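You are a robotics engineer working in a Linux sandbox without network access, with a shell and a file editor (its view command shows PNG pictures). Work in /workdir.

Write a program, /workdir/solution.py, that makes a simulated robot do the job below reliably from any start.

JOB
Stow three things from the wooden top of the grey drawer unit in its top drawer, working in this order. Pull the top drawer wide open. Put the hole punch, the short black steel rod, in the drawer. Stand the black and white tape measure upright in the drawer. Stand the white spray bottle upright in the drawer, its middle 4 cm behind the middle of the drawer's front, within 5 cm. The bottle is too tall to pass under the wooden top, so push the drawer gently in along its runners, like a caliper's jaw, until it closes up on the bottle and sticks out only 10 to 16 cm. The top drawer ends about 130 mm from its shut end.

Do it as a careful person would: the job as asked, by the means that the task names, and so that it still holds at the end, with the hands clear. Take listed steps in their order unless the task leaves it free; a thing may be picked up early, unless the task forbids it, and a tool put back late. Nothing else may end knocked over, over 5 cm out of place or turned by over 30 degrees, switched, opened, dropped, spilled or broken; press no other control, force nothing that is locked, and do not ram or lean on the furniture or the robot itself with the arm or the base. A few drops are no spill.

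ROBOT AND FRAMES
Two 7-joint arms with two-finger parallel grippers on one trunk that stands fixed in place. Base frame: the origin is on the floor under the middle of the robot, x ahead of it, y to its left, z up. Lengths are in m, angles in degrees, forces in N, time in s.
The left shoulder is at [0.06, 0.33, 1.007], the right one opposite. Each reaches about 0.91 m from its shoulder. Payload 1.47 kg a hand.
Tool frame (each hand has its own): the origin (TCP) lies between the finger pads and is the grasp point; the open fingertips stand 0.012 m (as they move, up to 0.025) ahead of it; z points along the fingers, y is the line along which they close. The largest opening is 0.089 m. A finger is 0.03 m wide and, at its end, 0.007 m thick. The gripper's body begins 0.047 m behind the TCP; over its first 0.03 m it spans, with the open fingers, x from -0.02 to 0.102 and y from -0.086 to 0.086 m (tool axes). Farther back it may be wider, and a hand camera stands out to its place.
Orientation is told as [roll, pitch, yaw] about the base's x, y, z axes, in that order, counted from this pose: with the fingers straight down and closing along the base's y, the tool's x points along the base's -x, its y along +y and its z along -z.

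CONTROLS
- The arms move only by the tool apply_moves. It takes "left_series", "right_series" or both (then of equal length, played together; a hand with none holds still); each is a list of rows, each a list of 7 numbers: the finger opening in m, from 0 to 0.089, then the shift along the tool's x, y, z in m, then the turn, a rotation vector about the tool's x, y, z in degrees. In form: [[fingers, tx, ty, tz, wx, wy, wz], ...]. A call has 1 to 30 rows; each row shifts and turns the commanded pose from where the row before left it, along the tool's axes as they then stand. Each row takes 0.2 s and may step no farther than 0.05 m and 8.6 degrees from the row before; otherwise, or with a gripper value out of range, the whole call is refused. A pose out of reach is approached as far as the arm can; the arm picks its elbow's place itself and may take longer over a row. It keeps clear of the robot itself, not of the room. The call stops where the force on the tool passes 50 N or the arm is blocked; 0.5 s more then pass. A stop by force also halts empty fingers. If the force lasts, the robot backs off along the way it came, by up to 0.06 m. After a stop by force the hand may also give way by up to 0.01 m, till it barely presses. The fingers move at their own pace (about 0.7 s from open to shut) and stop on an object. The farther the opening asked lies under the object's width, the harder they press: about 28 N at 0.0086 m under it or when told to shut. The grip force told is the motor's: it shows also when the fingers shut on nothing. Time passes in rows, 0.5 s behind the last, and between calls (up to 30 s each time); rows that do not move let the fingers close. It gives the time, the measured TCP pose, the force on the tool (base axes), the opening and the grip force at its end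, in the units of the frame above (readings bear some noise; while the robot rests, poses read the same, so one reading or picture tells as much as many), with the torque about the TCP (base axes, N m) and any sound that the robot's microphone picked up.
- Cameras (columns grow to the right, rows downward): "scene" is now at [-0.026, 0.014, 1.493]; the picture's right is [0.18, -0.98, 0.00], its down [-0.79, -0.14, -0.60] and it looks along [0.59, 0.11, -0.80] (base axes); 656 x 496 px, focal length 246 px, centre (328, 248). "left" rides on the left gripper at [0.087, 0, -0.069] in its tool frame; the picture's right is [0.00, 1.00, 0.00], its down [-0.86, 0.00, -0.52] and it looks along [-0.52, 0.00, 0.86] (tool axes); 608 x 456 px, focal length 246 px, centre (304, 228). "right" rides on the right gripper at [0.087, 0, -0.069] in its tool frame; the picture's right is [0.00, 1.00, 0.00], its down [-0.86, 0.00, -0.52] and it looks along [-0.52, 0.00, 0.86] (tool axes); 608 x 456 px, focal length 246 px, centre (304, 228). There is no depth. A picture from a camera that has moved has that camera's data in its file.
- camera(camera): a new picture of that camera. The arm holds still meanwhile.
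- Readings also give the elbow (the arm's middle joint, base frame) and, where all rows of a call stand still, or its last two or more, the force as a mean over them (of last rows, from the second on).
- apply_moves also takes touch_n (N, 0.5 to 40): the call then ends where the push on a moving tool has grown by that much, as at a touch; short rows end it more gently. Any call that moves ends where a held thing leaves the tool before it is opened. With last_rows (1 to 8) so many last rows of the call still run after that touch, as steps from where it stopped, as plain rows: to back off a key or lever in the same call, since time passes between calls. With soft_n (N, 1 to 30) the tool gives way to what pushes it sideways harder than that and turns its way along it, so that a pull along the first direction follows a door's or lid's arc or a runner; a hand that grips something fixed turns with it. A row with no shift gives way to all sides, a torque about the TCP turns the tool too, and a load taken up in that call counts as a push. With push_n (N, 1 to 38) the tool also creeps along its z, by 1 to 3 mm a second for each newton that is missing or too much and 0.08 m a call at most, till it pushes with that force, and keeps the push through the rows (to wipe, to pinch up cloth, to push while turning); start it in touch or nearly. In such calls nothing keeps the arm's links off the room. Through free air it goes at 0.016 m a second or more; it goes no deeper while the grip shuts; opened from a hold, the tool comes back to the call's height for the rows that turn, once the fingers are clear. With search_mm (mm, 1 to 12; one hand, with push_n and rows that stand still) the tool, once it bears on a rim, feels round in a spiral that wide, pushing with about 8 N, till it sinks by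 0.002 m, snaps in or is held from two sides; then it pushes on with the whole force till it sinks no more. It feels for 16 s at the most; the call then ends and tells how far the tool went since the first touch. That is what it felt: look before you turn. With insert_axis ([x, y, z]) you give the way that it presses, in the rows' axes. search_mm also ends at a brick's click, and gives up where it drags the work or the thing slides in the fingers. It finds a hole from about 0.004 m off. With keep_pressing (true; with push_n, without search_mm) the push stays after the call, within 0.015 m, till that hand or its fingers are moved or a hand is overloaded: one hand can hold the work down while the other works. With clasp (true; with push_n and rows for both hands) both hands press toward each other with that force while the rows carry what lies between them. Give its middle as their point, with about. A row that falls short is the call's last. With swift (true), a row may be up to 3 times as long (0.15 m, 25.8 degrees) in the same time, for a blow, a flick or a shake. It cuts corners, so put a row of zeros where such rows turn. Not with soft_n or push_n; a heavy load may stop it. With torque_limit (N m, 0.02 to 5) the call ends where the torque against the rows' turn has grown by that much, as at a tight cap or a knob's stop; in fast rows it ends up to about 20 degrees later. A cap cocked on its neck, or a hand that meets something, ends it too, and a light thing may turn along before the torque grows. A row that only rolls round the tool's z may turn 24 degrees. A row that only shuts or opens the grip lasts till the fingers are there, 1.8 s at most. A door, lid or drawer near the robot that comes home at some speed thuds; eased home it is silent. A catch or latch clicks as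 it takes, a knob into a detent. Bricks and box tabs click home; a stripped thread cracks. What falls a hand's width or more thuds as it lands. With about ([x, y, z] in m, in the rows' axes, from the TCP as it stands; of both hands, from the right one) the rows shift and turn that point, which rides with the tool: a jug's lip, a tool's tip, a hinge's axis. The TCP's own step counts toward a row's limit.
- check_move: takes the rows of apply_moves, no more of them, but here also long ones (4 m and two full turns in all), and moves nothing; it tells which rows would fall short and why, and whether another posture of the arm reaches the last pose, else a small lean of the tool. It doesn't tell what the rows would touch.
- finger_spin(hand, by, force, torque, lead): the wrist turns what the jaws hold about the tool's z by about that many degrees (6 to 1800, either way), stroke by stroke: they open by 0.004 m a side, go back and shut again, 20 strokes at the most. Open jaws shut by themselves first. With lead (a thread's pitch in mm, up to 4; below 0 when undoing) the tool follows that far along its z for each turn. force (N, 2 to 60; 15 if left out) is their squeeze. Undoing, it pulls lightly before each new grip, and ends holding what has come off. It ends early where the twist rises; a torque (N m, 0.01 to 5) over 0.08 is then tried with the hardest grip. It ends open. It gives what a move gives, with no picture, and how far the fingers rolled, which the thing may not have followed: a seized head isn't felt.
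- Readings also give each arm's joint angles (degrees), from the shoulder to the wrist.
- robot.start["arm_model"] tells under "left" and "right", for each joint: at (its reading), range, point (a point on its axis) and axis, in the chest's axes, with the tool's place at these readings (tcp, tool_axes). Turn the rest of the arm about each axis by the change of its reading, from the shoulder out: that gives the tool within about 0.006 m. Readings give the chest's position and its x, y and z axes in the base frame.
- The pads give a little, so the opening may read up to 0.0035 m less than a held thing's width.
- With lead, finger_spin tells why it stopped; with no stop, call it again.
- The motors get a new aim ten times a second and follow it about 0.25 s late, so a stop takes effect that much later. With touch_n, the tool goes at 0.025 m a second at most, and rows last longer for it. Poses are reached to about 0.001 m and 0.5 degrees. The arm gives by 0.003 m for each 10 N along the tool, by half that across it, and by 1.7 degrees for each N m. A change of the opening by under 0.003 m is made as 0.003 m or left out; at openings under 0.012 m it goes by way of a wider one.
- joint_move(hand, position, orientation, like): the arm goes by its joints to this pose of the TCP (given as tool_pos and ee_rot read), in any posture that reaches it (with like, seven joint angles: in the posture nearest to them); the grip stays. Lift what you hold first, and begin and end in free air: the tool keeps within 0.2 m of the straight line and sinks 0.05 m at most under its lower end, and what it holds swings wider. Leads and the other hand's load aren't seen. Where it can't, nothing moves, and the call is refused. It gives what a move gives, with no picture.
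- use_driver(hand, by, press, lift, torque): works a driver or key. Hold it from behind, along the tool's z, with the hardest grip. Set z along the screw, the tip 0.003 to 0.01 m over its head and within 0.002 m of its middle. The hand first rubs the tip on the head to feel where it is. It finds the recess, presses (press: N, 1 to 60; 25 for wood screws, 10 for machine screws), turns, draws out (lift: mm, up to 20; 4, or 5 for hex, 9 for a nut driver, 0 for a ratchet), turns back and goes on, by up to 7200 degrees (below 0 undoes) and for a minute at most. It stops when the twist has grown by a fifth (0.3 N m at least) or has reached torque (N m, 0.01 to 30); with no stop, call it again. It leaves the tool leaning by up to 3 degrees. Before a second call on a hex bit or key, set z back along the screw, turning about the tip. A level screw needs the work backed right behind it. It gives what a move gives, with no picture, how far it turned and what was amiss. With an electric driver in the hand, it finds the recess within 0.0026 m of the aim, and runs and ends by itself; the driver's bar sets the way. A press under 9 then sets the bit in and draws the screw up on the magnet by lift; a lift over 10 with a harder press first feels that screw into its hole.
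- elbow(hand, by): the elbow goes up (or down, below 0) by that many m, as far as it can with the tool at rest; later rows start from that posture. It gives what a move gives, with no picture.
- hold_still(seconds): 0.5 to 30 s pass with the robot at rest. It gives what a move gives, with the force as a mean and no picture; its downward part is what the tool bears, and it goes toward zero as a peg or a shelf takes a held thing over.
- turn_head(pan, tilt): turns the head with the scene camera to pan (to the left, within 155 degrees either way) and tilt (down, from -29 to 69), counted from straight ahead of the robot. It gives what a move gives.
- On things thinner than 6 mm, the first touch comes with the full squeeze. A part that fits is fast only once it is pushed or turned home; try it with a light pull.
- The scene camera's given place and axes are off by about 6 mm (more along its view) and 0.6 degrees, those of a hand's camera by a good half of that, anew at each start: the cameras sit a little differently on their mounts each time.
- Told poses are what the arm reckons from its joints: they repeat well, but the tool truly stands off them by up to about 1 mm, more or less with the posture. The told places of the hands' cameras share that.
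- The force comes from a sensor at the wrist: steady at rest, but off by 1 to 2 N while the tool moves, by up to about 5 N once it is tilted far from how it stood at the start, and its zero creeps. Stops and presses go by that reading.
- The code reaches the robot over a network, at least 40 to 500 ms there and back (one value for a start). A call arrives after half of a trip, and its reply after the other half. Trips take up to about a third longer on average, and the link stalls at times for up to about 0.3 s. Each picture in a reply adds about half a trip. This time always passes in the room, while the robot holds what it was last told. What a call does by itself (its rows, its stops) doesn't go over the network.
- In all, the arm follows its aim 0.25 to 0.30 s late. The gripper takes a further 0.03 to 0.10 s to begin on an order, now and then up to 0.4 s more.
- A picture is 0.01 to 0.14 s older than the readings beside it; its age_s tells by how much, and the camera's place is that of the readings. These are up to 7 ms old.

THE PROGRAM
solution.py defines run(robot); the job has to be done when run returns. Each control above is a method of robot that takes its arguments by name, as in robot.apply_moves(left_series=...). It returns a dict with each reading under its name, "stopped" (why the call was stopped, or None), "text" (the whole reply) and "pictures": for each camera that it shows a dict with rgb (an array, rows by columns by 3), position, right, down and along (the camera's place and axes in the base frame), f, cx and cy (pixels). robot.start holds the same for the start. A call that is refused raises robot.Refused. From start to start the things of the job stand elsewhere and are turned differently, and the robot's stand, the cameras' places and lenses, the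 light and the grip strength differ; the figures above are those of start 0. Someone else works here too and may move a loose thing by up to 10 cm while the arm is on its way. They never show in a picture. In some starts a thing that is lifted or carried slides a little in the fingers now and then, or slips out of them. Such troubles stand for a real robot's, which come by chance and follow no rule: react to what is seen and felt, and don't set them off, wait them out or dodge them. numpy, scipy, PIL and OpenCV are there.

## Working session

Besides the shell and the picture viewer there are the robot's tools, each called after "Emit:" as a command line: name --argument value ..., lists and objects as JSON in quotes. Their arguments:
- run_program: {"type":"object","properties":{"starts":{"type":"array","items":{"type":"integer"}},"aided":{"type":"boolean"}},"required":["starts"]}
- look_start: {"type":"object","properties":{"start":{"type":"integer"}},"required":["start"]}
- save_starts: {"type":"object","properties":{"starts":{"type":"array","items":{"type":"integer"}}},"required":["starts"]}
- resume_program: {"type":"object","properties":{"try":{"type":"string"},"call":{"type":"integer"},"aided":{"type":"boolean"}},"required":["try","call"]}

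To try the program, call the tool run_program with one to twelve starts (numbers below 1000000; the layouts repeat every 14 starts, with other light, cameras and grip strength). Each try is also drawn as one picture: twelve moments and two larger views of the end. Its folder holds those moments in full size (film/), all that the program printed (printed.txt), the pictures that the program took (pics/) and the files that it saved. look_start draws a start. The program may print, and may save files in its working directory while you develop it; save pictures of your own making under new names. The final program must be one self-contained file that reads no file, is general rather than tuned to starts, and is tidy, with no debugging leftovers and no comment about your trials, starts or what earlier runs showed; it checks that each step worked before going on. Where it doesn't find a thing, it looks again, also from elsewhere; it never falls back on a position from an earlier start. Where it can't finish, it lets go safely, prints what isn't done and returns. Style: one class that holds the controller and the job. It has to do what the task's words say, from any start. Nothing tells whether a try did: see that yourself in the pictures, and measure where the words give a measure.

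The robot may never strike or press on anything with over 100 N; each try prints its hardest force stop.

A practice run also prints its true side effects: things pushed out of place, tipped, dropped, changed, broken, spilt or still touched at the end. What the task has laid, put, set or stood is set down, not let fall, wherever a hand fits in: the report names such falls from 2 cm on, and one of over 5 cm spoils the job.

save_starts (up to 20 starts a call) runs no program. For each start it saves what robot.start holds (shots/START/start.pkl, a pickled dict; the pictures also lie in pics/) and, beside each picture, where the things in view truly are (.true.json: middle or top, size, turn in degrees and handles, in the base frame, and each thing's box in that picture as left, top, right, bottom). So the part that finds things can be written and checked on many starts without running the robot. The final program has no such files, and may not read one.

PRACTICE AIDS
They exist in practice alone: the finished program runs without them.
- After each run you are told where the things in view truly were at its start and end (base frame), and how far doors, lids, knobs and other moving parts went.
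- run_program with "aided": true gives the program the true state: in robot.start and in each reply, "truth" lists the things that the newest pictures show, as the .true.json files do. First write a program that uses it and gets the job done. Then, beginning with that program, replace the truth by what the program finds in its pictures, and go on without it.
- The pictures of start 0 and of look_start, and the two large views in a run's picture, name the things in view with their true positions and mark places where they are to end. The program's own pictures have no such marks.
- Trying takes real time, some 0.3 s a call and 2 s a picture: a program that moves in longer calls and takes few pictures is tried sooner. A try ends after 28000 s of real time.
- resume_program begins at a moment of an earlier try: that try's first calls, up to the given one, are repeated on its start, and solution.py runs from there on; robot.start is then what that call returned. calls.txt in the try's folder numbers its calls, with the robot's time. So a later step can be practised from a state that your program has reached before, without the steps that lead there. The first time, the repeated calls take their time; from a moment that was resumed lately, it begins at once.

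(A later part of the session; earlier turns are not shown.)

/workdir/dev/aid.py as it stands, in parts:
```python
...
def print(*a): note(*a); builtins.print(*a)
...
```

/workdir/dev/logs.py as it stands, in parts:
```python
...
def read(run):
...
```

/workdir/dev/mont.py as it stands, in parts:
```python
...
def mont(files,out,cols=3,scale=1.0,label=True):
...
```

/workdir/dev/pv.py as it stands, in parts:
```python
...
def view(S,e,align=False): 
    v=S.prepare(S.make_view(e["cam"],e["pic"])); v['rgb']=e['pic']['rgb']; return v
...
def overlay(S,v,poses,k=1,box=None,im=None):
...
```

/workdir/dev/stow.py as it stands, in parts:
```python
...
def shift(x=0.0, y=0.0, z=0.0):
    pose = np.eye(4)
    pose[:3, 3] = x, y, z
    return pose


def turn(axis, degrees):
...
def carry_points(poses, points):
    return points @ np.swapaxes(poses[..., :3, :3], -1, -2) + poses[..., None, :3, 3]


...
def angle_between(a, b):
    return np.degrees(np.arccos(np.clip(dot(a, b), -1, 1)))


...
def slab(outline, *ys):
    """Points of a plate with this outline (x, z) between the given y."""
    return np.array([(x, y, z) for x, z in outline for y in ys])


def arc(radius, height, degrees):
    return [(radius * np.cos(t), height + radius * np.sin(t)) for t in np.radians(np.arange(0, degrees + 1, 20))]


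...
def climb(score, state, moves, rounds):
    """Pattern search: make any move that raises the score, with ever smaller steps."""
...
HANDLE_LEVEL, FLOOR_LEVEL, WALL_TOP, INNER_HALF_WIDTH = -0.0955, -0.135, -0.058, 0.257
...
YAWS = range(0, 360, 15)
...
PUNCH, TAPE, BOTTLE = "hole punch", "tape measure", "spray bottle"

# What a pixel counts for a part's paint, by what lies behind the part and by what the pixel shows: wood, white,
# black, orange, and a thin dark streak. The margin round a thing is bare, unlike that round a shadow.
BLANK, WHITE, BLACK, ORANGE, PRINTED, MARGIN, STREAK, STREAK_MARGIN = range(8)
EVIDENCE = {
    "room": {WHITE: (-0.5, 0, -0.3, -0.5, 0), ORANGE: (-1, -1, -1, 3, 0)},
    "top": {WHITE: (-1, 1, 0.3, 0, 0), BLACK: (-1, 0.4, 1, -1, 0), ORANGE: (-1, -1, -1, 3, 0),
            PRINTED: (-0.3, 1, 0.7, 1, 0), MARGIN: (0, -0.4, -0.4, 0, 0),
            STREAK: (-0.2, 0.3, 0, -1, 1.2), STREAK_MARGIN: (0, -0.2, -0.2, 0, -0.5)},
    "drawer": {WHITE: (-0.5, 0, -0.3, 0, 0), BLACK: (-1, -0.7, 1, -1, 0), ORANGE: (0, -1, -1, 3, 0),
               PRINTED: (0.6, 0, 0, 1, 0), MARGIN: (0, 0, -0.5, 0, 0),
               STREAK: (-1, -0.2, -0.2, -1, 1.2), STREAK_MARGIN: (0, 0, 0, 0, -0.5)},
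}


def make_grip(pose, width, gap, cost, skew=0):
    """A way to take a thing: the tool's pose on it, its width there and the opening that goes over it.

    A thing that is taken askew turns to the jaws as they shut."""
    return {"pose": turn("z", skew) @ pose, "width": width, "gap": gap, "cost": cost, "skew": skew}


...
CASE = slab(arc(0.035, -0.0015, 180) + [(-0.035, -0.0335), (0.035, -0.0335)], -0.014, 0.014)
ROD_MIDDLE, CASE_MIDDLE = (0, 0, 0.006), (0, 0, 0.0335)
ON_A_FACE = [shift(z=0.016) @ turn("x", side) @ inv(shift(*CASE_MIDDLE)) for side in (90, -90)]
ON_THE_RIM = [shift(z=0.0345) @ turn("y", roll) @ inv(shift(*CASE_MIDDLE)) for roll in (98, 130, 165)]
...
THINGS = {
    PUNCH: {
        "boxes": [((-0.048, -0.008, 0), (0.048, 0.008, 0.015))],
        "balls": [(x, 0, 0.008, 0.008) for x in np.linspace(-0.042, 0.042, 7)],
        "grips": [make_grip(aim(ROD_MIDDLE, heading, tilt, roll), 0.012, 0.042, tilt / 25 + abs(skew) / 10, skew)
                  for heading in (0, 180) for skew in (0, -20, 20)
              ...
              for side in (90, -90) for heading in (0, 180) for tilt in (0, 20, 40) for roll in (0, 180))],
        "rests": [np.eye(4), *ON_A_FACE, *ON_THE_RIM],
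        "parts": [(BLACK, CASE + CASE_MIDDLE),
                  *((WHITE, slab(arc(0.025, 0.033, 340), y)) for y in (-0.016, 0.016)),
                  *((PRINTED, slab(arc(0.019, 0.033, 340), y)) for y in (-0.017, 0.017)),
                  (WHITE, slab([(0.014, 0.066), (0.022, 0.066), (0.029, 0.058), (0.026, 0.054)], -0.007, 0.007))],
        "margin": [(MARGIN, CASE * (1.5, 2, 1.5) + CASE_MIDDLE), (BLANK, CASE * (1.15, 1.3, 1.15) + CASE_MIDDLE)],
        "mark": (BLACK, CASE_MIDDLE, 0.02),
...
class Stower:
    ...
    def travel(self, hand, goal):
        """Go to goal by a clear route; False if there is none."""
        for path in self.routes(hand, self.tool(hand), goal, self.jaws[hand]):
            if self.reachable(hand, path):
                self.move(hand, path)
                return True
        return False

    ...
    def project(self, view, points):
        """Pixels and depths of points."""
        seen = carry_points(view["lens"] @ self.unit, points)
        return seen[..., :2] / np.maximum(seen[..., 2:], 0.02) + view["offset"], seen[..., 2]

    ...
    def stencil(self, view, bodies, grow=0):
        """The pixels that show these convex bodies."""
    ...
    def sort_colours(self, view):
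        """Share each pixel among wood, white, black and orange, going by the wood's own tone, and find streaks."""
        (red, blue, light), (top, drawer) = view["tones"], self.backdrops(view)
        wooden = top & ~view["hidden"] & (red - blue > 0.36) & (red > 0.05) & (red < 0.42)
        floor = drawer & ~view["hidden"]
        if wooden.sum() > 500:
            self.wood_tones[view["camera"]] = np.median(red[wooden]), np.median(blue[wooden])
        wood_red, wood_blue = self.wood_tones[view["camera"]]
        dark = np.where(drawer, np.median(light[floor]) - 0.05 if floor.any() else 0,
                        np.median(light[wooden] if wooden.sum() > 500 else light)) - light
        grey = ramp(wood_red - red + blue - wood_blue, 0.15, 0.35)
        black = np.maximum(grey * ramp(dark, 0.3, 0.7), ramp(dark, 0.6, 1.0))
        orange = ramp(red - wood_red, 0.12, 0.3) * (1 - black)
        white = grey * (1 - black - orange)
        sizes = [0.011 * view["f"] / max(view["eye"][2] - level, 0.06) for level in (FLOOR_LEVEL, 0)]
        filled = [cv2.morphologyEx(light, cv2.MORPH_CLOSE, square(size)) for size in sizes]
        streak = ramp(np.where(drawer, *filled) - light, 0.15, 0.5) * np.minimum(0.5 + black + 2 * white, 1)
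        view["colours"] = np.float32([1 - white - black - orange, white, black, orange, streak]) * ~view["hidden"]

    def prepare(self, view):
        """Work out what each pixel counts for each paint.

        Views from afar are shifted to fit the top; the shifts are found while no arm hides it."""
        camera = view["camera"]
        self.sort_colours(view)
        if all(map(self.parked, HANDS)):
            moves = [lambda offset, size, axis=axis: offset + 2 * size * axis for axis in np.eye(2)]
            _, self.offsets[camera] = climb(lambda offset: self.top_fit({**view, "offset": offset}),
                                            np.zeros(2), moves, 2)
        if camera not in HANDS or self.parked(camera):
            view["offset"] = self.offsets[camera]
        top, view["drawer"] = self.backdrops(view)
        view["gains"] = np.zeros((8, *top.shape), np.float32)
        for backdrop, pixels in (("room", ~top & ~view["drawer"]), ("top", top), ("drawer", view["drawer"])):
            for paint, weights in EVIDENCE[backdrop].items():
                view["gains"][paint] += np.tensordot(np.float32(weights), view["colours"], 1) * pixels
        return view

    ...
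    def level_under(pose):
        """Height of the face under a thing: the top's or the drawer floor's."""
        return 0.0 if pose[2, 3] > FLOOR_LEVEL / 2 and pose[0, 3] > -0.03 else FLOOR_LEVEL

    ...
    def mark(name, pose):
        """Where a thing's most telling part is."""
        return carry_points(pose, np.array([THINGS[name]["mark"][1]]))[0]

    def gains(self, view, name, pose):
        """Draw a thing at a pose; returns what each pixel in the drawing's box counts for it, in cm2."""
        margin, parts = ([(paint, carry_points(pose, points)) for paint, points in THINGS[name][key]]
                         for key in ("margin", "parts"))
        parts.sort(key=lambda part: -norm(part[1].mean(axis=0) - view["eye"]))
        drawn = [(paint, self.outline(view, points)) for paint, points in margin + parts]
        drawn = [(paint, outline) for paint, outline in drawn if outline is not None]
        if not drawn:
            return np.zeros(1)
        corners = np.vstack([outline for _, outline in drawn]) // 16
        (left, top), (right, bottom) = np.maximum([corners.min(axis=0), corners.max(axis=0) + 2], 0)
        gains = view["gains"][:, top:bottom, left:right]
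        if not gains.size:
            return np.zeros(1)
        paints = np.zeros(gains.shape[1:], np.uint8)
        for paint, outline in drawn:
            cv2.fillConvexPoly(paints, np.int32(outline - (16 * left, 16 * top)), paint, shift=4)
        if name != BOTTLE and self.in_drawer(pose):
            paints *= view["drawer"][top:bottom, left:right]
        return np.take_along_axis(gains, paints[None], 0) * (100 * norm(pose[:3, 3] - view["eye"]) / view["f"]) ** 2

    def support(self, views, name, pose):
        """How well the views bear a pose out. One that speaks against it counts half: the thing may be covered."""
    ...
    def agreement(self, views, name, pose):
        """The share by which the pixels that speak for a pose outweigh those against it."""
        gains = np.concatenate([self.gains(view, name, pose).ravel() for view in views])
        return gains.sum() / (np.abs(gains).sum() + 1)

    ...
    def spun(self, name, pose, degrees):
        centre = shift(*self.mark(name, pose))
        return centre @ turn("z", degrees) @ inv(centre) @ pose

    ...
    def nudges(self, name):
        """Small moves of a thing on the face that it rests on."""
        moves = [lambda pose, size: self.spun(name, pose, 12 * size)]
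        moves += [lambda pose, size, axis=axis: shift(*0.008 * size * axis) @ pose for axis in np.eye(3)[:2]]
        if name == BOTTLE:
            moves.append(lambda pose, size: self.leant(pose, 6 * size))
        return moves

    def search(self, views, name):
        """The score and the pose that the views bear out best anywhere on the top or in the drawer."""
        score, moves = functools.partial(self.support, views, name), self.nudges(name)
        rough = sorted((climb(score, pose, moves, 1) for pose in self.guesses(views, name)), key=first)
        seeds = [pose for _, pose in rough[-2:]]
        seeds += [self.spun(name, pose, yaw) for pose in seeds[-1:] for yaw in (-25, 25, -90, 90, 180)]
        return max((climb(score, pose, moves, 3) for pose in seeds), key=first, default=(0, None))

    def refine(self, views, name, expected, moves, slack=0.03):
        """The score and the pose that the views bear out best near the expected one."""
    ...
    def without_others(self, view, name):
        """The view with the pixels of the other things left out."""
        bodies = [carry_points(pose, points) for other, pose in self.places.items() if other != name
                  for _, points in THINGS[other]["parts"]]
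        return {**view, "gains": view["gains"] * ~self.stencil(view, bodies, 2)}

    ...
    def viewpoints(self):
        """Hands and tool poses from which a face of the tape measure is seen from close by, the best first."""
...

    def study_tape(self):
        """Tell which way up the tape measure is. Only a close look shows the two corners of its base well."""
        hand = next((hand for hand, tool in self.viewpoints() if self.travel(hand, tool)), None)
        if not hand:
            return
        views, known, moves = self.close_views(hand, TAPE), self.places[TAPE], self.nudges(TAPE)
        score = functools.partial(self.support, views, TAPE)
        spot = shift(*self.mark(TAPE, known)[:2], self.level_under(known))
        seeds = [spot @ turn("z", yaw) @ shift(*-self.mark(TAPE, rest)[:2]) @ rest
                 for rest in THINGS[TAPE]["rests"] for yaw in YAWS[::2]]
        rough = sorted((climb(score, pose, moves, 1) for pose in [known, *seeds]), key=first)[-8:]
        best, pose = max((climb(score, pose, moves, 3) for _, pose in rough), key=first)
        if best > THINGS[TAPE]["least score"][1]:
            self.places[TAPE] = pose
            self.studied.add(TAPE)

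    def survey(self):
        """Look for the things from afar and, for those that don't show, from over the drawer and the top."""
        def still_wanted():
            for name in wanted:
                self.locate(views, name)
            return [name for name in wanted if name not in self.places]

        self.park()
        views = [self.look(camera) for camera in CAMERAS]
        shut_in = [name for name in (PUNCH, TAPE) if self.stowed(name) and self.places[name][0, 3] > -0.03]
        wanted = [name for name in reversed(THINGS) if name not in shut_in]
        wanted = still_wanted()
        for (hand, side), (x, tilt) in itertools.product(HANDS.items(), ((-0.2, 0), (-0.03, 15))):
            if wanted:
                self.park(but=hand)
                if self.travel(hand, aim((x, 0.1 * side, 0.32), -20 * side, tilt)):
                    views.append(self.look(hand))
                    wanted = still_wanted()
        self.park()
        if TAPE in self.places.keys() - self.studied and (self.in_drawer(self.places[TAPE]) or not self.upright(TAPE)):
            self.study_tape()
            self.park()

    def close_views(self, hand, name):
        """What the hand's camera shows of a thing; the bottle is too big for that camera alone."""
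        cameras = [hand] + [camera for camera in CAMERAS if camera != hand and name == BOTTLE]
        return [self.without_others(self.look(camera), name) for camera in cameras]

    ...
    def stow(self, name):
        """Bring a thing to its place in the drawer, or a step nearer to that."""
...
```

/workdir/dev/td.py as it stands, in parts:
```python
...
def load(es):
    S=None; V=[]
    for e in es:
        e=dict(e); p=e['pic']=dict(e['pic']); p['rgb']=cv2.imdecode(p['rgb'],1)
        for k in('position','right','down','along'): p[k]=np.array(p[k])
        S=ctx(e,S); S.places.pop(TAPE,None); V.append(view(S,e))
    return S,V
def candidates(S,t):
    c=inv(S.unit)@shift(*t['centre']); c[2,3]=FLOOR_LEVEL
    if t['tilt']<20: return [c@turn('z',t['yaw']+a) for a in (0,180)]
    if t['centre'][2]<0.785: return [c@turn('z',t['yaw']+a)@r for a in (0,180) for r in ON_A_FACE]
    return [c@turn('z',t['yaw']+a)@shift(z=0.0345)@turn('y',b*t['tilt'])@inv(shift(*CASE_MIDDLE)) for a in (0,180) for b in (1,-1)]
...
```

View /tmp/a.png

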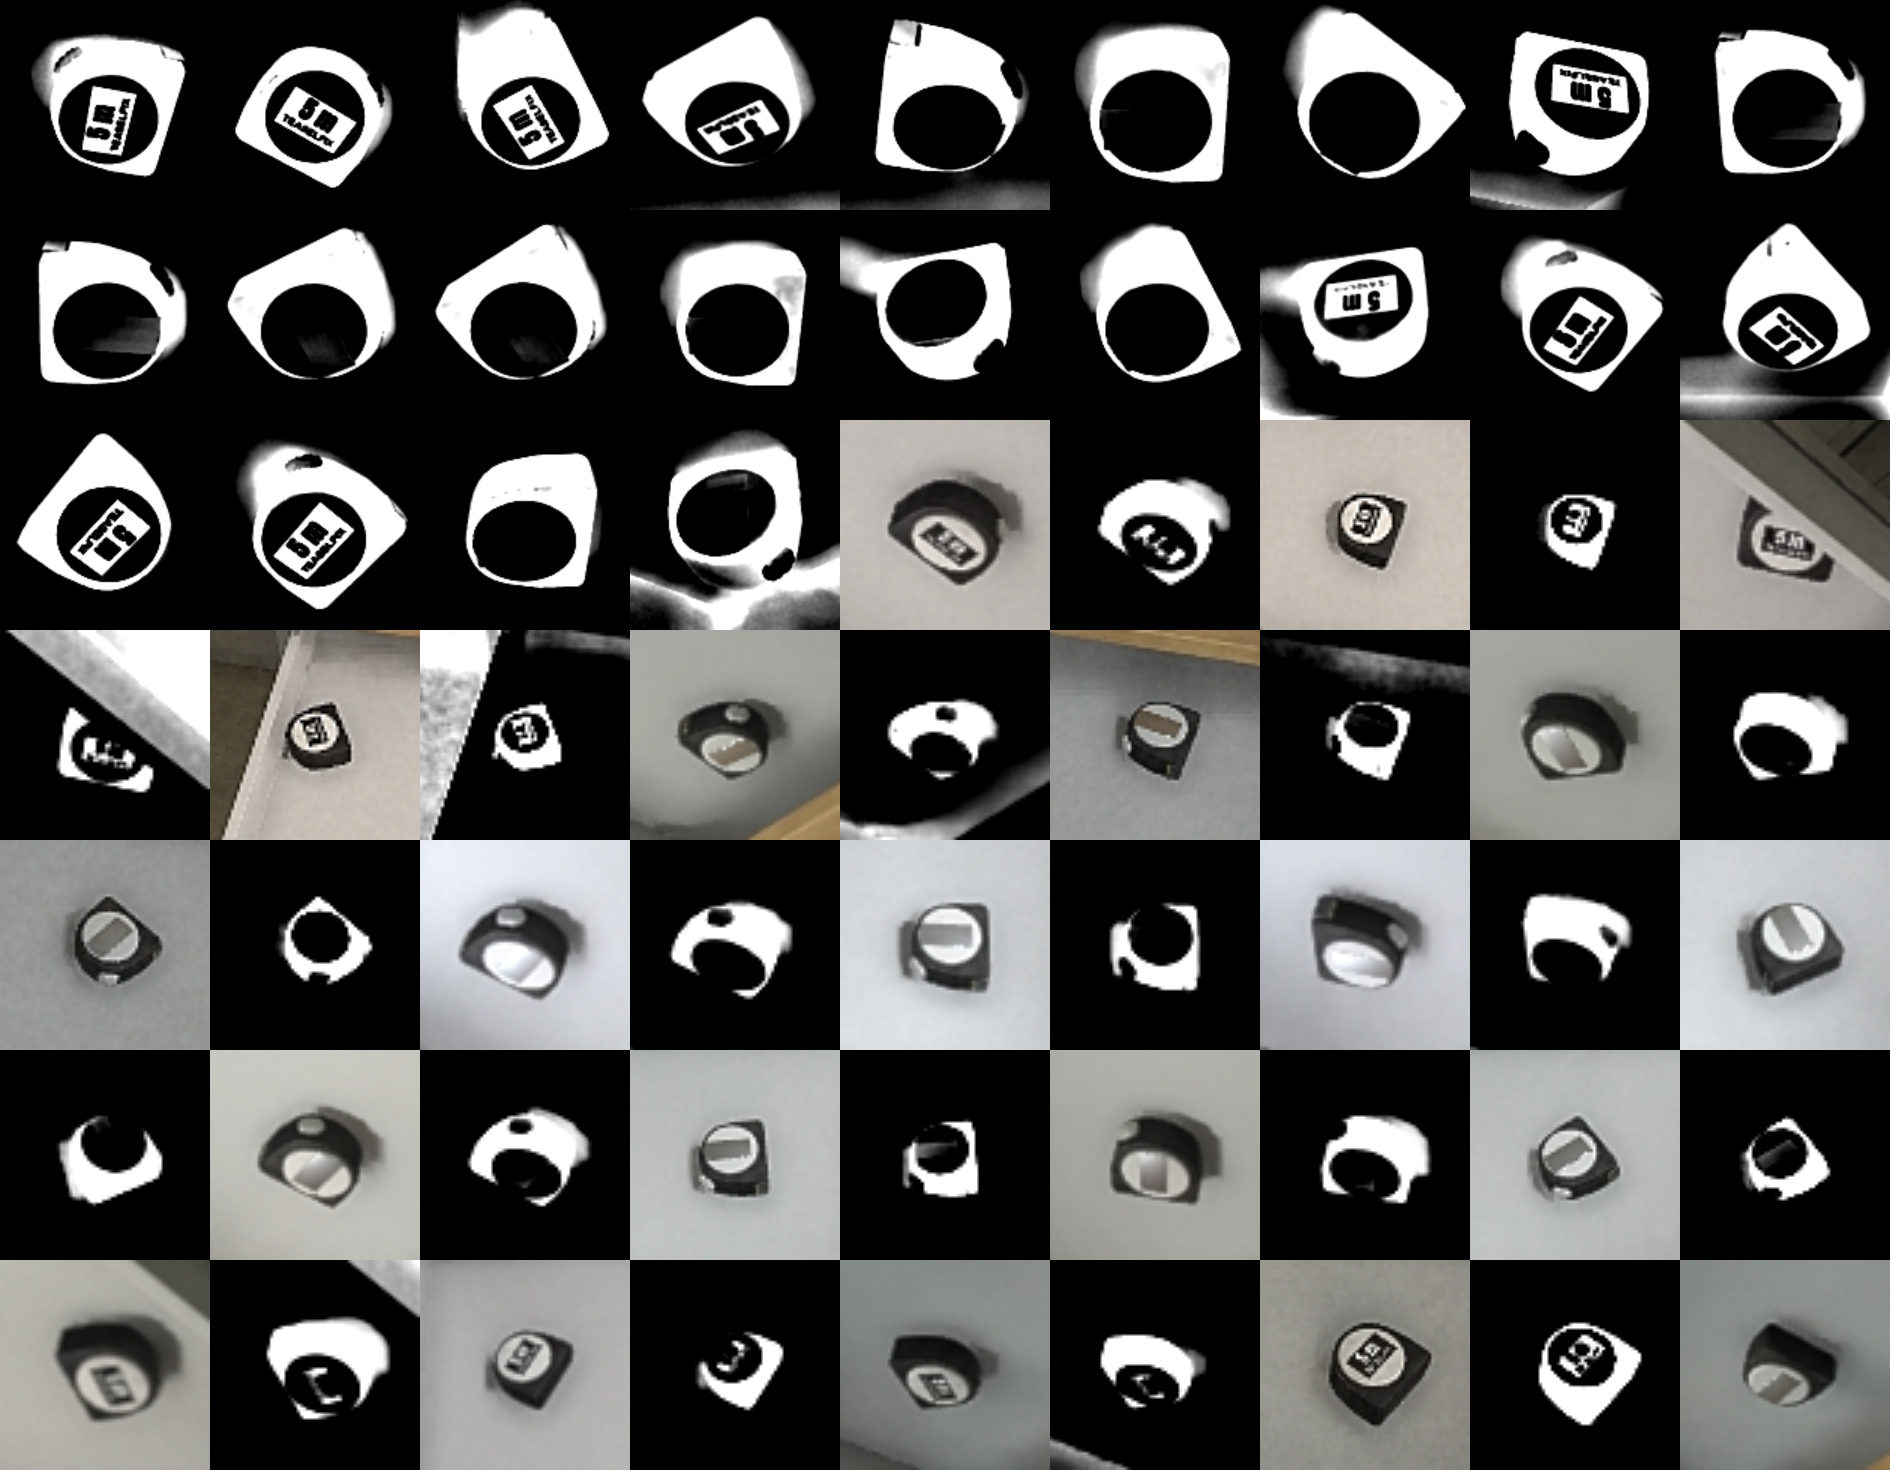

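```bash
cd /workdir/dev; export OMP_NUM_THREADS=1 OPENBLAS_NUM_THREADS=1; python - <<'E'
s=open('stow.py').read()
def rep(a,b,n=1):
    global s
    assert s.count(a)==n,(s.count(a),a)
    s=s.replace(a,b)
i=s.index("# What a pixel counts for a part's paint"); j=s.index("def make_grip")
s=s[:i]+'''# What a pixel counts for a part's paint, by what lies behind the part and by what the pixel shows: wood, white,
# black, orange, a thin dark streak, and more light than its neighbours. The margin round a thing is bare, unlike
# that round a shadow.
PAINTS = BLANK, WHITE, BLACK, ORANGE, PRINTED, DISC, MARGIN, STREAK, STREAK_MARGIN = range(9)
EVIDENCE = {
    "room": {WHITE: (-0.5, 0, -0.3, -0.5, 0, 0), ORANGE: (-1, -1, -1, 3, 0, 0)},
    "top": {WHITE: (-1, 1, 0.3, 0, 0, 0), ORANGE: (-1, -1, -1, 3, 0, 0), PRINTED: (-0.3, 1, 0.7, 1, 0, 0),
            BLACK: (-1, 0.4, 1, -1, 0, -1), DISC: (-0.6, 1, 0.6, 0, 0, 1), MARGIN: (0, -0.4, -0.4, 0, 0, 0),
            STREAK: (-0.2, 0.3, 0, -1, 1.2, 0), STREAK_MARGIN: (0, -0.2, -0.2, 0, -0.5, 0)},
    "drawer": {WHITE: (-0.5, 0, -0.3, 0, 0, 0), ORANGE: (0, -1, -1, 3, 0, 0), PRINTED: (0.6, 0, 0, 1, 0, 0),
               BLACK: (-0.5, -0.35, 0.5, -1, 0, -2), DISC: (0, 0, 0, 0, 0, 2), MARGIN: (0, 0, -0.3, 0, 0, 0),
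               STREAK: (-1, -0.2, -0.2, -1, 1.2, 0), STREAK_MARGIN: (0, 0, 0, 0, -0.5, 0)},
}


'''+s[j:]
rep('''        "parts": [(BLACK, CASE + CASE_MIDDLE),
                  *((WHITE, slab(arc(0.025, 0.033, 340), y)) for y in (-0.016, 0.016)),
                  *((PRINTED, slab(arc(0.019, 0.033, 340), y)) for y in (-0.017, 0.017)),
                  (WHITE, slab([(0.014, 0.066), (0.022, 0.066), (0.029, 0.058), (0.026, 0.054)], -0.007, 0.007))],
''','''        "parts": [(BLACK, CASE + CASE_MIDDLE), *((DISC, slab(arc(0.025, 0.033, 340), y)) for y in (-0.015, 0.015))],
''')
rep('''        "rests": [np.eye(4), *ON_A_FACE, *ON_THE_RIM],
''','''        "rests": [np.eye(4), *ON_A_FACE],
''')
rep('''        view["colours"] = np.float32([1 - white - black - orange, white, black, orange, streak]) * ~view["hidden"]
''','''        shown, lighter = np.float32(~view["hidden"]), 0
        for size, pixels in zip(sizes, (drawer, top)):
            total, count = (cv2.GaussianBlur(part * shown * pixels, (0, 0), size / 2) for part in (light, 1))
            lighter += pixels * (light - total / (count + 1e-6))
        view["colours"] = np.float32([1 - white - black - orange, white, black, orange, streak, lighter]) * shown
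''')
rep('np.zeros((8, *top.shape), np.float32)','np.zeros((len(PAINTS), *top.shape), np.float32)')
i=s.index("    def study_tape(self):"); j=s.index("    def survey(self):")
s=s[:i]+'''    def which_way_up(self, views):
        """The score and the pose that the views bear out best for the tape measure, resting in any way where it is."""
        known, score, moves = self.places[TAPE], functools.partial(self.support, views, TAPE), self.nudges(TAPE)
        spot = shift(*self.mark(TAPE, known)[:2], self.level_under(known))
        seeds = [spot @ turn("z", yaw) @ rest @ shift(z=0) for rest in ON_A_FACE[:1] + ON_THE_RIM + [np.eye(4)]
                 for yaw in YAWS[::2]]
        rough = sorted((climb(score, pose, moves, 1) for pose in [known, *seeds]), key=first)
        return max((climb(score, pose, moves, 4) for _, pose in rough[-8:]), key=first)

    def study_tape(self):
        """Tell which way up the tape measure is. Only a close look shows the two corners of its base well."""
        hand = next((hand for hand, tool in self.viewpoints() if self.travel(hand, tool)), None)
        if not hand:
            return
        best, pose = self.which_way_up(self.close_views(hand, TAPE))
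        if best > THINGS[TAPE]["least score"][1]:
            self.places[TAPE] = pose
            self.studied.add(TAPE)

'''.replace(" @ shift(z=0)","")+s[j:]
open('stow.py','w').write(s)
E
cat > t6.py <<'E'
from td import *
import stow,json
from multiprocessing import Pool
E=pickle.load(open('tape_eps.pkl','rb'))
def kind(P): return 'U' if P[2,2]>0.9 else 'L' if abs(P[2,1])>0.9 else 'R'
def judge(S,V,P,t):
    C=candidates(S,t); f=lambda p:S.support(V,TAPE,p)
    sT,T=max((climb(f,c,S.nudges(TAPE),4) for c in C),key=first)
    d=norm(S.mark(TAPE,P)-S.mark(TAPE,C[0]))*1000
    a=min(angle_between(P[:3,2],c[:3,2]) for c in C) if kind(P)!='U' else min(angle_between(P[:3,0],c[:3,0]) for c in C)
    if kind(P)=='L' and angle_between(P[:3,2],T[:3,2])>120: a=180
    ok=kind(P)==kind(C[0]) and a<15 and d<15
    return ok,kind(P),kind(C[0]),round(d),round(float(a)),sT,T
def study(i):
    ep=E[i]; out=[]
    for es in ep['STUDY']:
        S,V=load(es); C=candidates(S,ep['truth'])
        if not S.stencil(V[0],[carry_points(C[0],CASE+CASE_MIDDLE)]).any(): continue
        S.places[TAPE]=shift(0.005,-0.005)@C[0]@np.eye(4)
        S.places[TAPE]=shift(*(S.mark(TAPE,C[0])[:2]+(0.005,-0.005)),FLOOR_LEVEL)@turn('z',17)
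        sc,P=S.which_way_up(V); ok,k,kt,d,a,sT,T=judge(S,V,P,ep['truth'])
        f=lambda p:S.support(V,TAPE,p); spot=shift(*S.mark(TAPE,T)[:2],FLOOR_LEVEL)
        wrong=[climb(f,spot@turn('z',y)@r,S.nudges(TAPE),3) for r in ON_A_FACE[:1]+ON_THE_RIM+[np.eye(4)] for y in range(0,360,45)]
        wrong=[(s,p) for s,p in wrong if angle_between(p[:3,2],T[:3,2])>25]
        w=max(wrong,key=first)
        out.append((i,ok,k,kt,d,a,round(sc,1),round(sT,1),round(w[0]/sT,2),kind(w[1]),round(S.agreement(V,TAPE,P),2)))
    return out
def far(i):
    ep=E[i]; out=[]
    for es in ep['SURVEY']:
        S,V=load(es); V=[S.without_others(v,TAPE) for v in V]; sc,P=S.search(V,TAPE); ok,k,kt,d,a,sT,T=judge(S,V,P,ep['truth'])
        S.places[TAPE]=T; W=[{**v,'gains':v['gains']*~S.stencil(v,[carry_points(T,CASE*1.3+CASE_MIDDLE)],3)} for v in V]
        out.append((i,ok,k,kt,d,a,round(sc,1),round(sT,1),'false',round(S.search(W,TAPE)[0],1)))
    return out
def insp(i):
    ep=E[i]; out=[]
    for es in ep['INSPECT']:
        S,V=load(es); C=candidates(S,ep['truth'])
        r=[S.refine(V,TAPE,shift(0.004,0.004)@S.spun(TAPE,c,4),S.nudges(TAPE)) for c in C]; sc,P=max(r,key=first)
        out.append((i,round(1000*norm(S.mark(TAPE,P)-S.mark(TAPE,C[0]))),round(sc,1),round(S.agreement(V,TAPE,P),2)))
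    return out
if __name__=='__main__':
    for kv in sys.argv[2:]:
        b,p,w=kv.split(':'); stow.EVIDENCE[b][getattr(stow,p)]=eval(w)
    fn=globals()[sys.argv[1]]
    with Pool(2) as p: R=sum(p.map(fn,range(len(E))),[])
    R=[tuple(x.item() if hasattr(x,'item') else x for x in r) for r in R]
    if fn is study:
        print('ok',sum(r[1] for r in R),len(R),'wrong/true ratios',sorted(round(r[8],2) for r in R)[::-1][:12],'median',np.median([r[8] for r in R]),'min score',min(r[6] for r in R),'min ag',min(r[10] for r in R)); [print(r) for r in R if not r[1] or r[8]>0.93]
    if fn is far:
        print('ok',sum(r[1] for r in R),len(R),'true scores',sorted(round(r[7]) for r in R)[:10],'false',sorted(round(r[9]) for r in R)[::-1][:10]); [print(r) for r in R if not r[1]]
    if fn is insp:
        print('err',np.percentile([r[1] for r in R],[50,90,100]),'score',np.percentile([r[2] for r in R],[0,5,10,50]),'ag',np.percentile([r[3] for r in R],[0,5,10,50])); [print(r) for r in R if r[1]>9 or r[2]<8 or r[3]<0.4]
E
time python t6.py study; time python t6.py far; time python t6.py insp
```

```text
ok 33 42 wrong/true ratios [1.14, 1.08, 1.08, 1.07, 1.02, 1.01, 1.0, 0.99, 0.99, 0.98, 0.98, 0.97] median 0.925 min score 20.1 min ag 0.32
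(3, True, 'L', 'L', 2, 2, 24.0, 24.0, 0.97, 'L', 0.5)
(4, False, 'L', 'L', 2, 24, 24.1, 23.9, 0.99, 'L', 0.48)
(6, False, 'L', 'L', 2, 81, 29.1, 25.5, 1.14, 'L', 0.56)
(8, False, 'L', 'L', 5, 85, 27.4, 26.1, 0.95, 'L', 0.58)
(9, True, 'L', 'L', 7, 5, 22.8, 22.9, 0.94, 'L', 0.6)
(10, True, 'L', 'L', 8, 6, 22.1, 21.9, 0.96, 'L', 0.6)
(11, False, 'L', 'L', 7, 86, 20.9, 19.3, 1.08, 'L', 0.52)
(12, False, 'L', 'L', 5, 88, 21.1, 20.4, 1.02, 'L', 0.53)
(15, True, 'L', 'L', 6, 2, 27.3, 27.2, 0.94, 'L', 0.62)
(20, True, 'L', 'L', 5, 1, 21.9, 21.7, 0.99, 'L', 0.66)
(21, True, 'L', 'L', 5, 2, 22.2, 22.2, 0.98, 'L', 0.66)
(22, True, 'L', 'L', 5, 0, 22.3, 22.3, 0.97, 'L', 0.66)
(27, True, 'L', 'L', 0, 0, 27.2, 27.2, 0.95, 'L', 0.76)
(28, True, 'L', 'L', 2, 0, 26.5, 26.5, 0.96, 'L', 0.76)
(33, False, 'L', 'L', 5, 86, 29.0, 26.6, 1.08, 'L', 0.53)
(34, False, 'L', 'L', 3, 77, 30.1, 28.1, 1.07, 'L', 0.52)
(36, False, 'L', 'L', 4, 83, 27.4, 27.6, 0.96, 'L', 0.44)
(37, False, 'L', 'L', 5, 80, 27.2, 26.9, 1.01, 'L', 0.43)
(39, True, 'L', 'L', 3, 1, 27.1, 26.9, 1.0, 'L', 0.49)
(40, True, 'L', 'L', 3, 0, 31.9, 32.1, 0.98, 'L', 0.71)
err [ 3.   6.4 20. ] score [ 0.   17.38 20.22 27.4 ] ag [0.    0.389 0.46  0.61 ]
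(1, 11, 27.4, 0.47)
(13, 4, 21.6, 0.37)
(13, 4, 15.5, 0.25)
(13, 5, 11.4, 0.18)
(34, 4, 21.4, 0.38)
(34, 12, 5.1, 0.57)
(37, 1, 16.9, 0.25)
(44, 11, 0.0, 0.0)
(44, 20, 18.5, 0.71)
(44, 11, 0.0, 0.0)
(44, 20, 18.6, 0.71)
real	1m3.263s
user	1m53.278s
sys	0m0.550s
Traceback (most recent call last):
  File "/workdir/dev/t6.py", line 51, in <module>
    print('ok',sum(r[1] for r in R),len(R),'true scores',sorted(round(r[7]) for r in R)[:10],'false',sorted(round(r[9]) for r in R)[::-1][:10]); [print(r) for r in R if not r[1]]
                                                                                                     ~~~~~~^^^^^^^^^^^^^^^^^^^^^^^^
  File "/workdir/dev/t6.py", line 51, in <genexpr>
    print('ok',sum(r[1] for r in R),len(R),'true scores',sorted(round(r[7]) for r in R)[:10],'false',sorted(round(r[9]) for r in R)[::-1][:10]); [print(r) for r in R if not r[1]]
                                                                                                            ~~~~~^^^^^^
OverflowError: cannot convert float infinity to integer

real	0m33.349s
user	1m0.431s
sys	0m1.048s

real	0m25.442s
user	0m48.001s
sys	0m0.488s
```

```bash
cd /workdir/dev; export OMP_NUM_THREADS=1 OPENBLAS_NUM_THREADS=1; cat > t7.py <<'E'
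from t6 import *
ims=[]
for i in map(int,sys.argv[1:]):
    ep=E[i]; S,V=load(ep['STUDY'][0]); v=V[0]; C=candidates(S,ep['truth']); S.places[TAPE]=shift(*(S.mark(TAPE,C[0])[:2]+(0.005,-0.005)),FLOOR_LEVEL)@turn('z',17)
    sc,P=S.which_way_up(V); T=judge(S,V,P,ep['truth'])[-1]
    c=S.project(v,carry_points(T,np.array([CASE_MIDDLE])))[0][0].astype(int); r=70; x0,y0=np.clip(c-r,0,[608-2*r,456-2*r]); box=(x0,y0,x0+2*r,y0+2*r)
    ims+=[overlay(S,v,{TAPE:T},2.2,box),overlay(S,v,{TAPE:P},2.2,box),overlay(S,v,{},2.2,box,np.uint8(np.clip(128+80*v['gains'][BLACK],0,255))[...,None].repeat(3,2))]
mont(ims,'/tmp/a.png',6)
E
python t7.py 6 8 11 33 34 36 20 4
```

```text
(no output)
```

View /tmp/a.png

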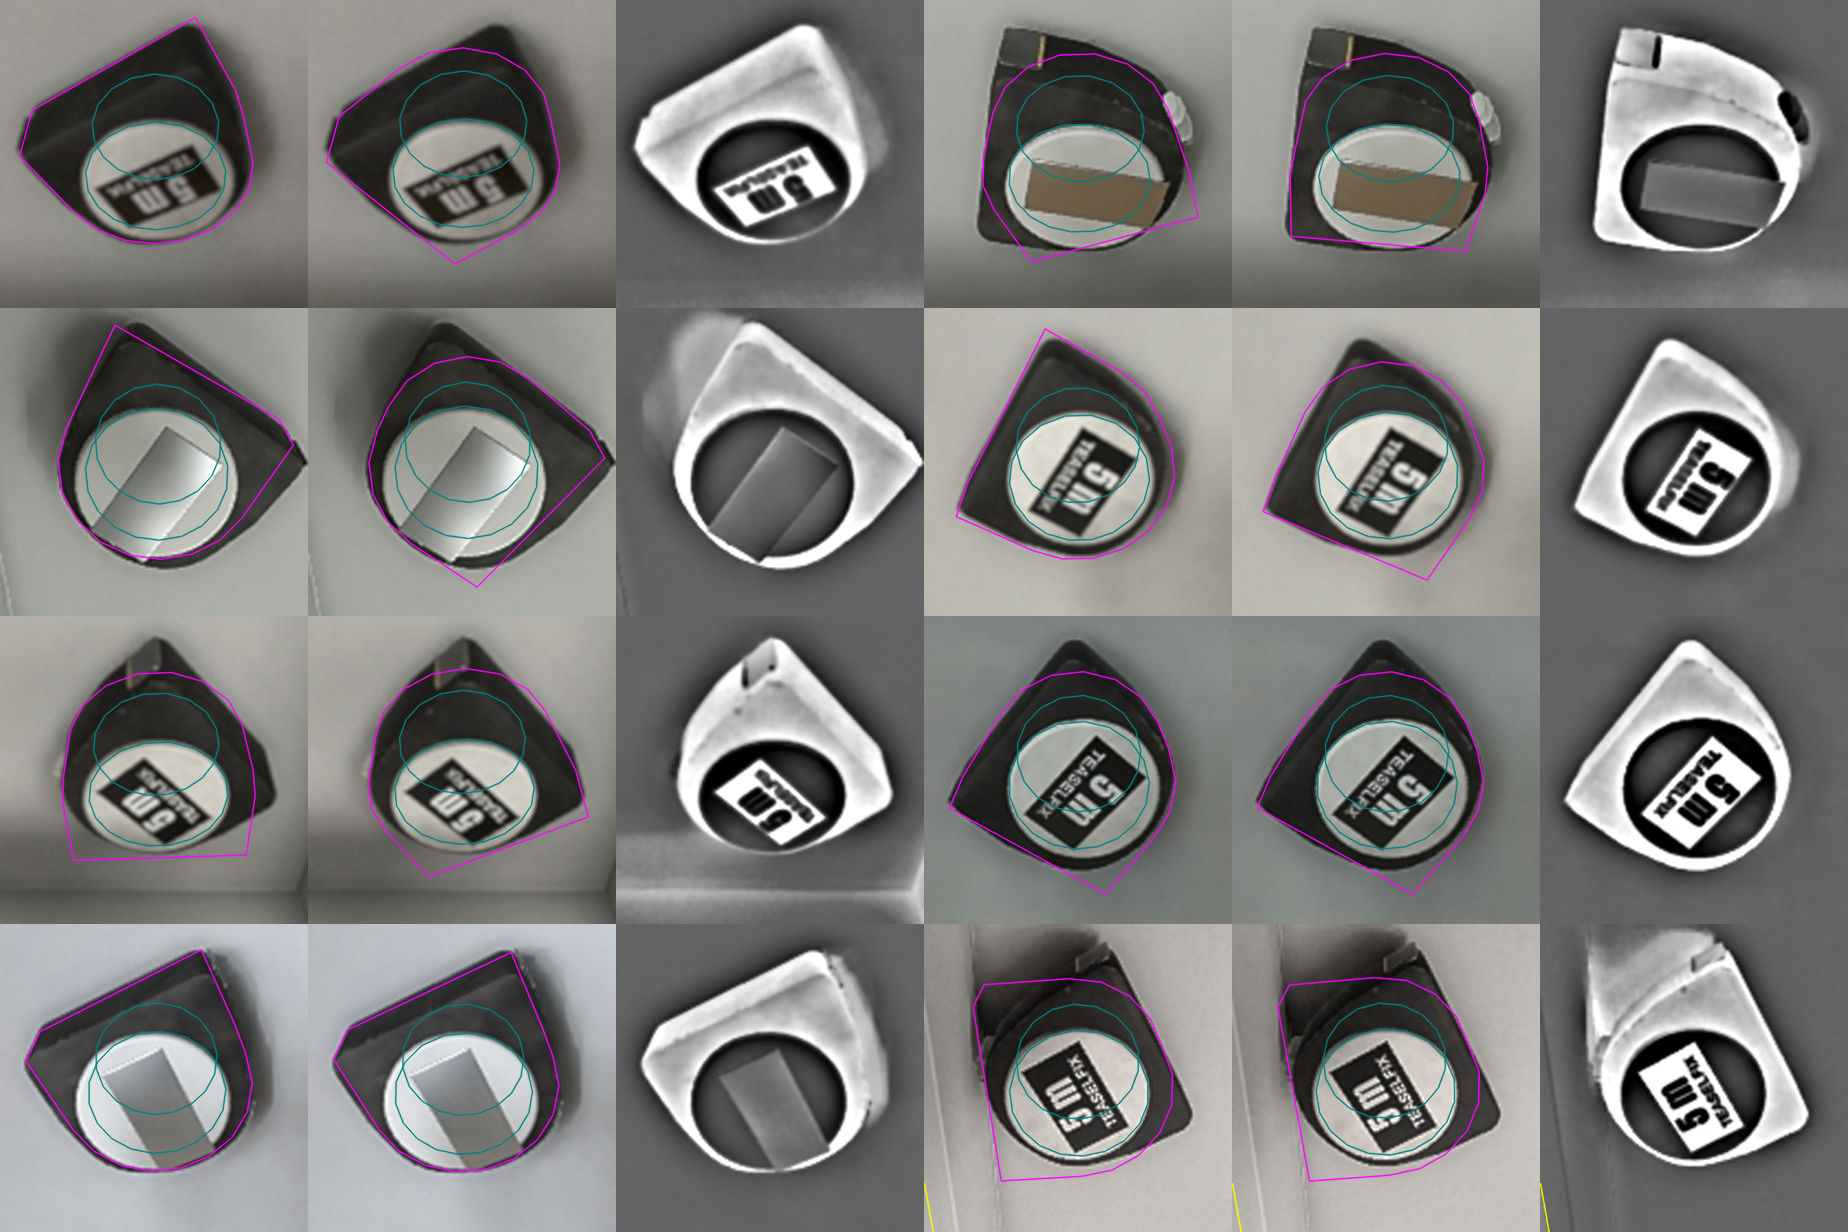

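```bash
cd /workdir/dev; export OMP_NUM_THREADS=1 OPENBLAS_NUM_THREADS=1; python - <<'E'
s=open('stow.py').read()
a='''        return np.take_along_axis(gains, paints[None], 0) * (100 * norm(pose[:3, 3] - view["eye"]) / view["f"]) ** 2
'''
b='''        distance = norm(carry_points(pose, THINGS[name]["parts"][0][1]).mean(axis=0) - view["eye"])
        return np.take_along_axis(gains, paints[None], 0) * (100 * distance / view["f"]) ** 2
'''
b='''        distance = norm((pose[:3, 3] if name == BOTTLE else self.mark(name, pose)) - view["eye"])
        return np.take_along_axis(gains, paints[None], 0) * (100 * distance / view["f"]) ** 2
'''
assert a in s; s=s.replace(a,b); open('stow.py','w').write(s)
E
cat > t8.py <<'E'
from t6 import *
def shape(p):
    a,top,base,th,r,dz,dy,c,up=p
    out=[(a*np.cos(t),up+(top-up)*np.sin(t)) for t in np.radians(np.arange(0,181,20))]+[(s*x,z) for s in(1,-1) for x,z in((a,base+c),(a-c,base))]
    THINGS[TAPE]['parts']=[(BLACK,slab(out,-th,th)),*((DISC,slab(arc(r,dz,340),y)) for y in(-dy,dy))]
p0=np.array([0.035,0.067,0,0.014,0.027,0.033,0.015,0.002,0.032])
D=[]
for ep in E:
    for es in ep['STUDY']:
        S,V=load(es); C=candidates(S,ep['truth'])
        if S.stencil(V[0],[carry_points(C[0],CASE+CASE_MIDDLE)]).any(): D.append([S,V,C,None])
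p=p0
for it in range(3):
    shape(p)
    for d in D:
        S,V,C,_=d; d[3]=max((climb(lambda q:S.support(V,TAPE,q),c,S.nudges(TAPE)[1:],5) for c in (C if it==0 else [d[3]])),key=first)[1]
    def f(p):
        shape(p); return sum(max(S.support(V,TAPE,P),0) for S,V,C,P in D)/len(D)
    b,p=climb(f,p,[lambda p,s,k=k:p+0.001*s*np.eye(9)[k] for k in range(9)],3); print(b,np.round(p,4))
E
python t8.py
```

```text
30.856670319970142 [ 0.036   0.0671 -0.0012  0.0129  0.027   0.033   0.015   0.003   0.0322]
31.06543845837538 [ 0.036   0.0671 -0.0012  0.0129  0.027   0.033   0.015   0.002   0.0322]
31.087245584833145 [ 0.036   0.0671 -0.0012  0.0129  0.027   0.033   0.015   0.002   0.0322]
```

```bash
cd /workdir/dev; export OMP_NUM_THREADS=1 OPENBLAS_NUM_THREADS=1; sed -i 's/^CASE = slab.*/CASE = slab(arc(0.036, -0.002, 180) + [(-0.0355, -0.034), (0.0355, -0.034)], -0.013, 0.013)/; s/slab(arc(0.025, 0.033, 340), y)/slab(arc(0.027, 0.033, 340), y)/' stow.py; sed -i 's/sorted(round(r\[7\]) for r in R)\[:10\]/sorted(round(max(r[7],-1)) for r in R)[:10]/; s/sorted(round(r\[9\]) for r in R)/sorted(round(max(r[9],-1)) for r in R)/' t6.py; python t6.py study; python t6.py far; python t6.py insp
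```

```text
ok 41 42 wrong/true ratios [1.07, 0.99, 0.98, 0.98, 0.97, 0.96, 0.94, 0.94, 0.94, 0.93, 0.92, 0.92] median 0.875 min score 23.1 min ag 0.47
(0, True, 'L', 'L', 0, 5, 25.4, 25.3, 0.99, 'L', 0.5)
(4, True, 'L', 'L', 1, 0, 23.5, 23.6, 0.94, 'L', 0.47)
(9, True, 'L', 'L', 4, 3, 28.5, 28.5, 0.96, 'L', 0.75)
(15, True, 'L', 'L', 7, 0, 28.8, 28.9, 0.94, 'L', 0.7)
(19, True, 'L', 'L', 4, 2, 26.6, 26.6, 0.97, 'L', 0.64)
(24, True, 'L', 'L', 1, 1, 31.7, 31.7, 0.94, 'L', 0.87)
(32, False, 'L', 'L', 3, 81, 26.5, 24.6, 1.07, 'L', 0.56)
(38, True, 'L', 'L', 2, 2, 30.6, 30.5, 0.98, 'L', 0.56)
(42, True, 'U', 'U', 3, 0, 29.5, 29.5, 0.98, 'R', 0.59)
ok 44 45 true scores [43, 56, 63, 63, 64, 65, 66, 67, 67, 68] false [24, 23, 21, 17, 17, 17, 17, 17, 17, 17]
(44, False, 'U', 'R', 3, 79, 56.6, 63.1, 'false', -inf)
err [ 4.  7. 19.] score [ 0.   12.39 14.98 27.1 ] ag [0.    0.433 0.47  0.72 ]
(13, 6, 19.5, 0.33)
(15, 10, 27.1, 0.72)
(16, 10, 13.7, 0.84)
(34, 14, 4.5, 0.57)
(44, 11, 0.0, 0.0)
(44, 19, 19.6, 0.73)
(44, 11, 0.0, 0.0)
(44, 19, 19.6, 0.73)
```

```bash
cd /workdir/dev; export OMP_NUM_THREADS=1 OPENBLAS_NUM_THREADS=1; for w in "drawer:BLACK:(-0.3,-0.2,0.25,-1,0,-3) drawer:DISC:(0,0,0,0,0,3)" "drawer:BLACK:(-0.5,-0.35,0.2,-1,0,-3) drawer:DISC:(0,0,0,0,0,1.5)" "drawer:BLACK:(-0.5,-0.5,0.5,-1,0,-3) drawer:DISC:(0,0,0,0,0,1)  drawer:MARGIN:(0,0,-0.3,0,0,1)" "drawer:BLACK:(-0.5,-0.5,0.3,-1,0,-2) drawer:DISC:(0,0,0,0,0,2) drawer:MARGIN:(0,0,0,0,0,1.5) drawer:BLANK:(0,0,0,0,0,0)"; do echo "$w"; python t6.py study $w | head -1; done; python t7.py 0 32 38 42 19 9
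```

```text
drawer:BLACK:(-0.3,-0.2,0.25,-1,0,-3) drawer:DISC:(0,0,0,0,0,3)
ok 41 42 wrong/true ratios [1.04, 0.98, 0.96, 0.96, 0.95, 0.95, 0.94, 0.93, 0.93, 0.92, 0.92, 0.92] median 0.89 min score 26.2 min ag 0.41
drawer:BLACK:(-0.5,-0.35,0.2,-1,0,-3) drawer:DISC:(0,0,0,0,0,1.5)
ok 41 42 wrong/true ratios [1.05, 0.97, 0.96, 0.95, 0.93, 0.93, 0.91, 0.91, 0.9, 0.9, 0.88, 0.88] median 0.865 min score 20.7 min ag 0.45
drawer:BLACK:(-0.5,-0.5,0.5,-1,0,-3) drawer:DISC:(0,0,0,0,0,1)  drawer:MARGIN:(0,0,-0.3,0,0,1)
ok 40 42 wrong/true ratios [1.08, 1.0, 0.98, 0.98, 0.97, 0.94, 0.94, 0.93, 0.92, 0.91, 0.91, 0.91] median 0.86 min score 26.5 min ag 0.54
drawer:BLACK:(-0.5,-0.5,0.3,-1,0,-2) drawer:DISC:(0,0,0,0,0,2) drawer:MARGIN:(0,0,0,0,0,1.5) drawer:BLANK:(0,0,0,0,0,0)
ok 41 42 wrong/true ratios [1.07, 1.0, 0.99, 0.98, 0.97, 0.95, 0.94, 0.93, 0.92, 0.92, 0.92, 0.91] median 0.885 min score 20.8 min ag 0.44
```

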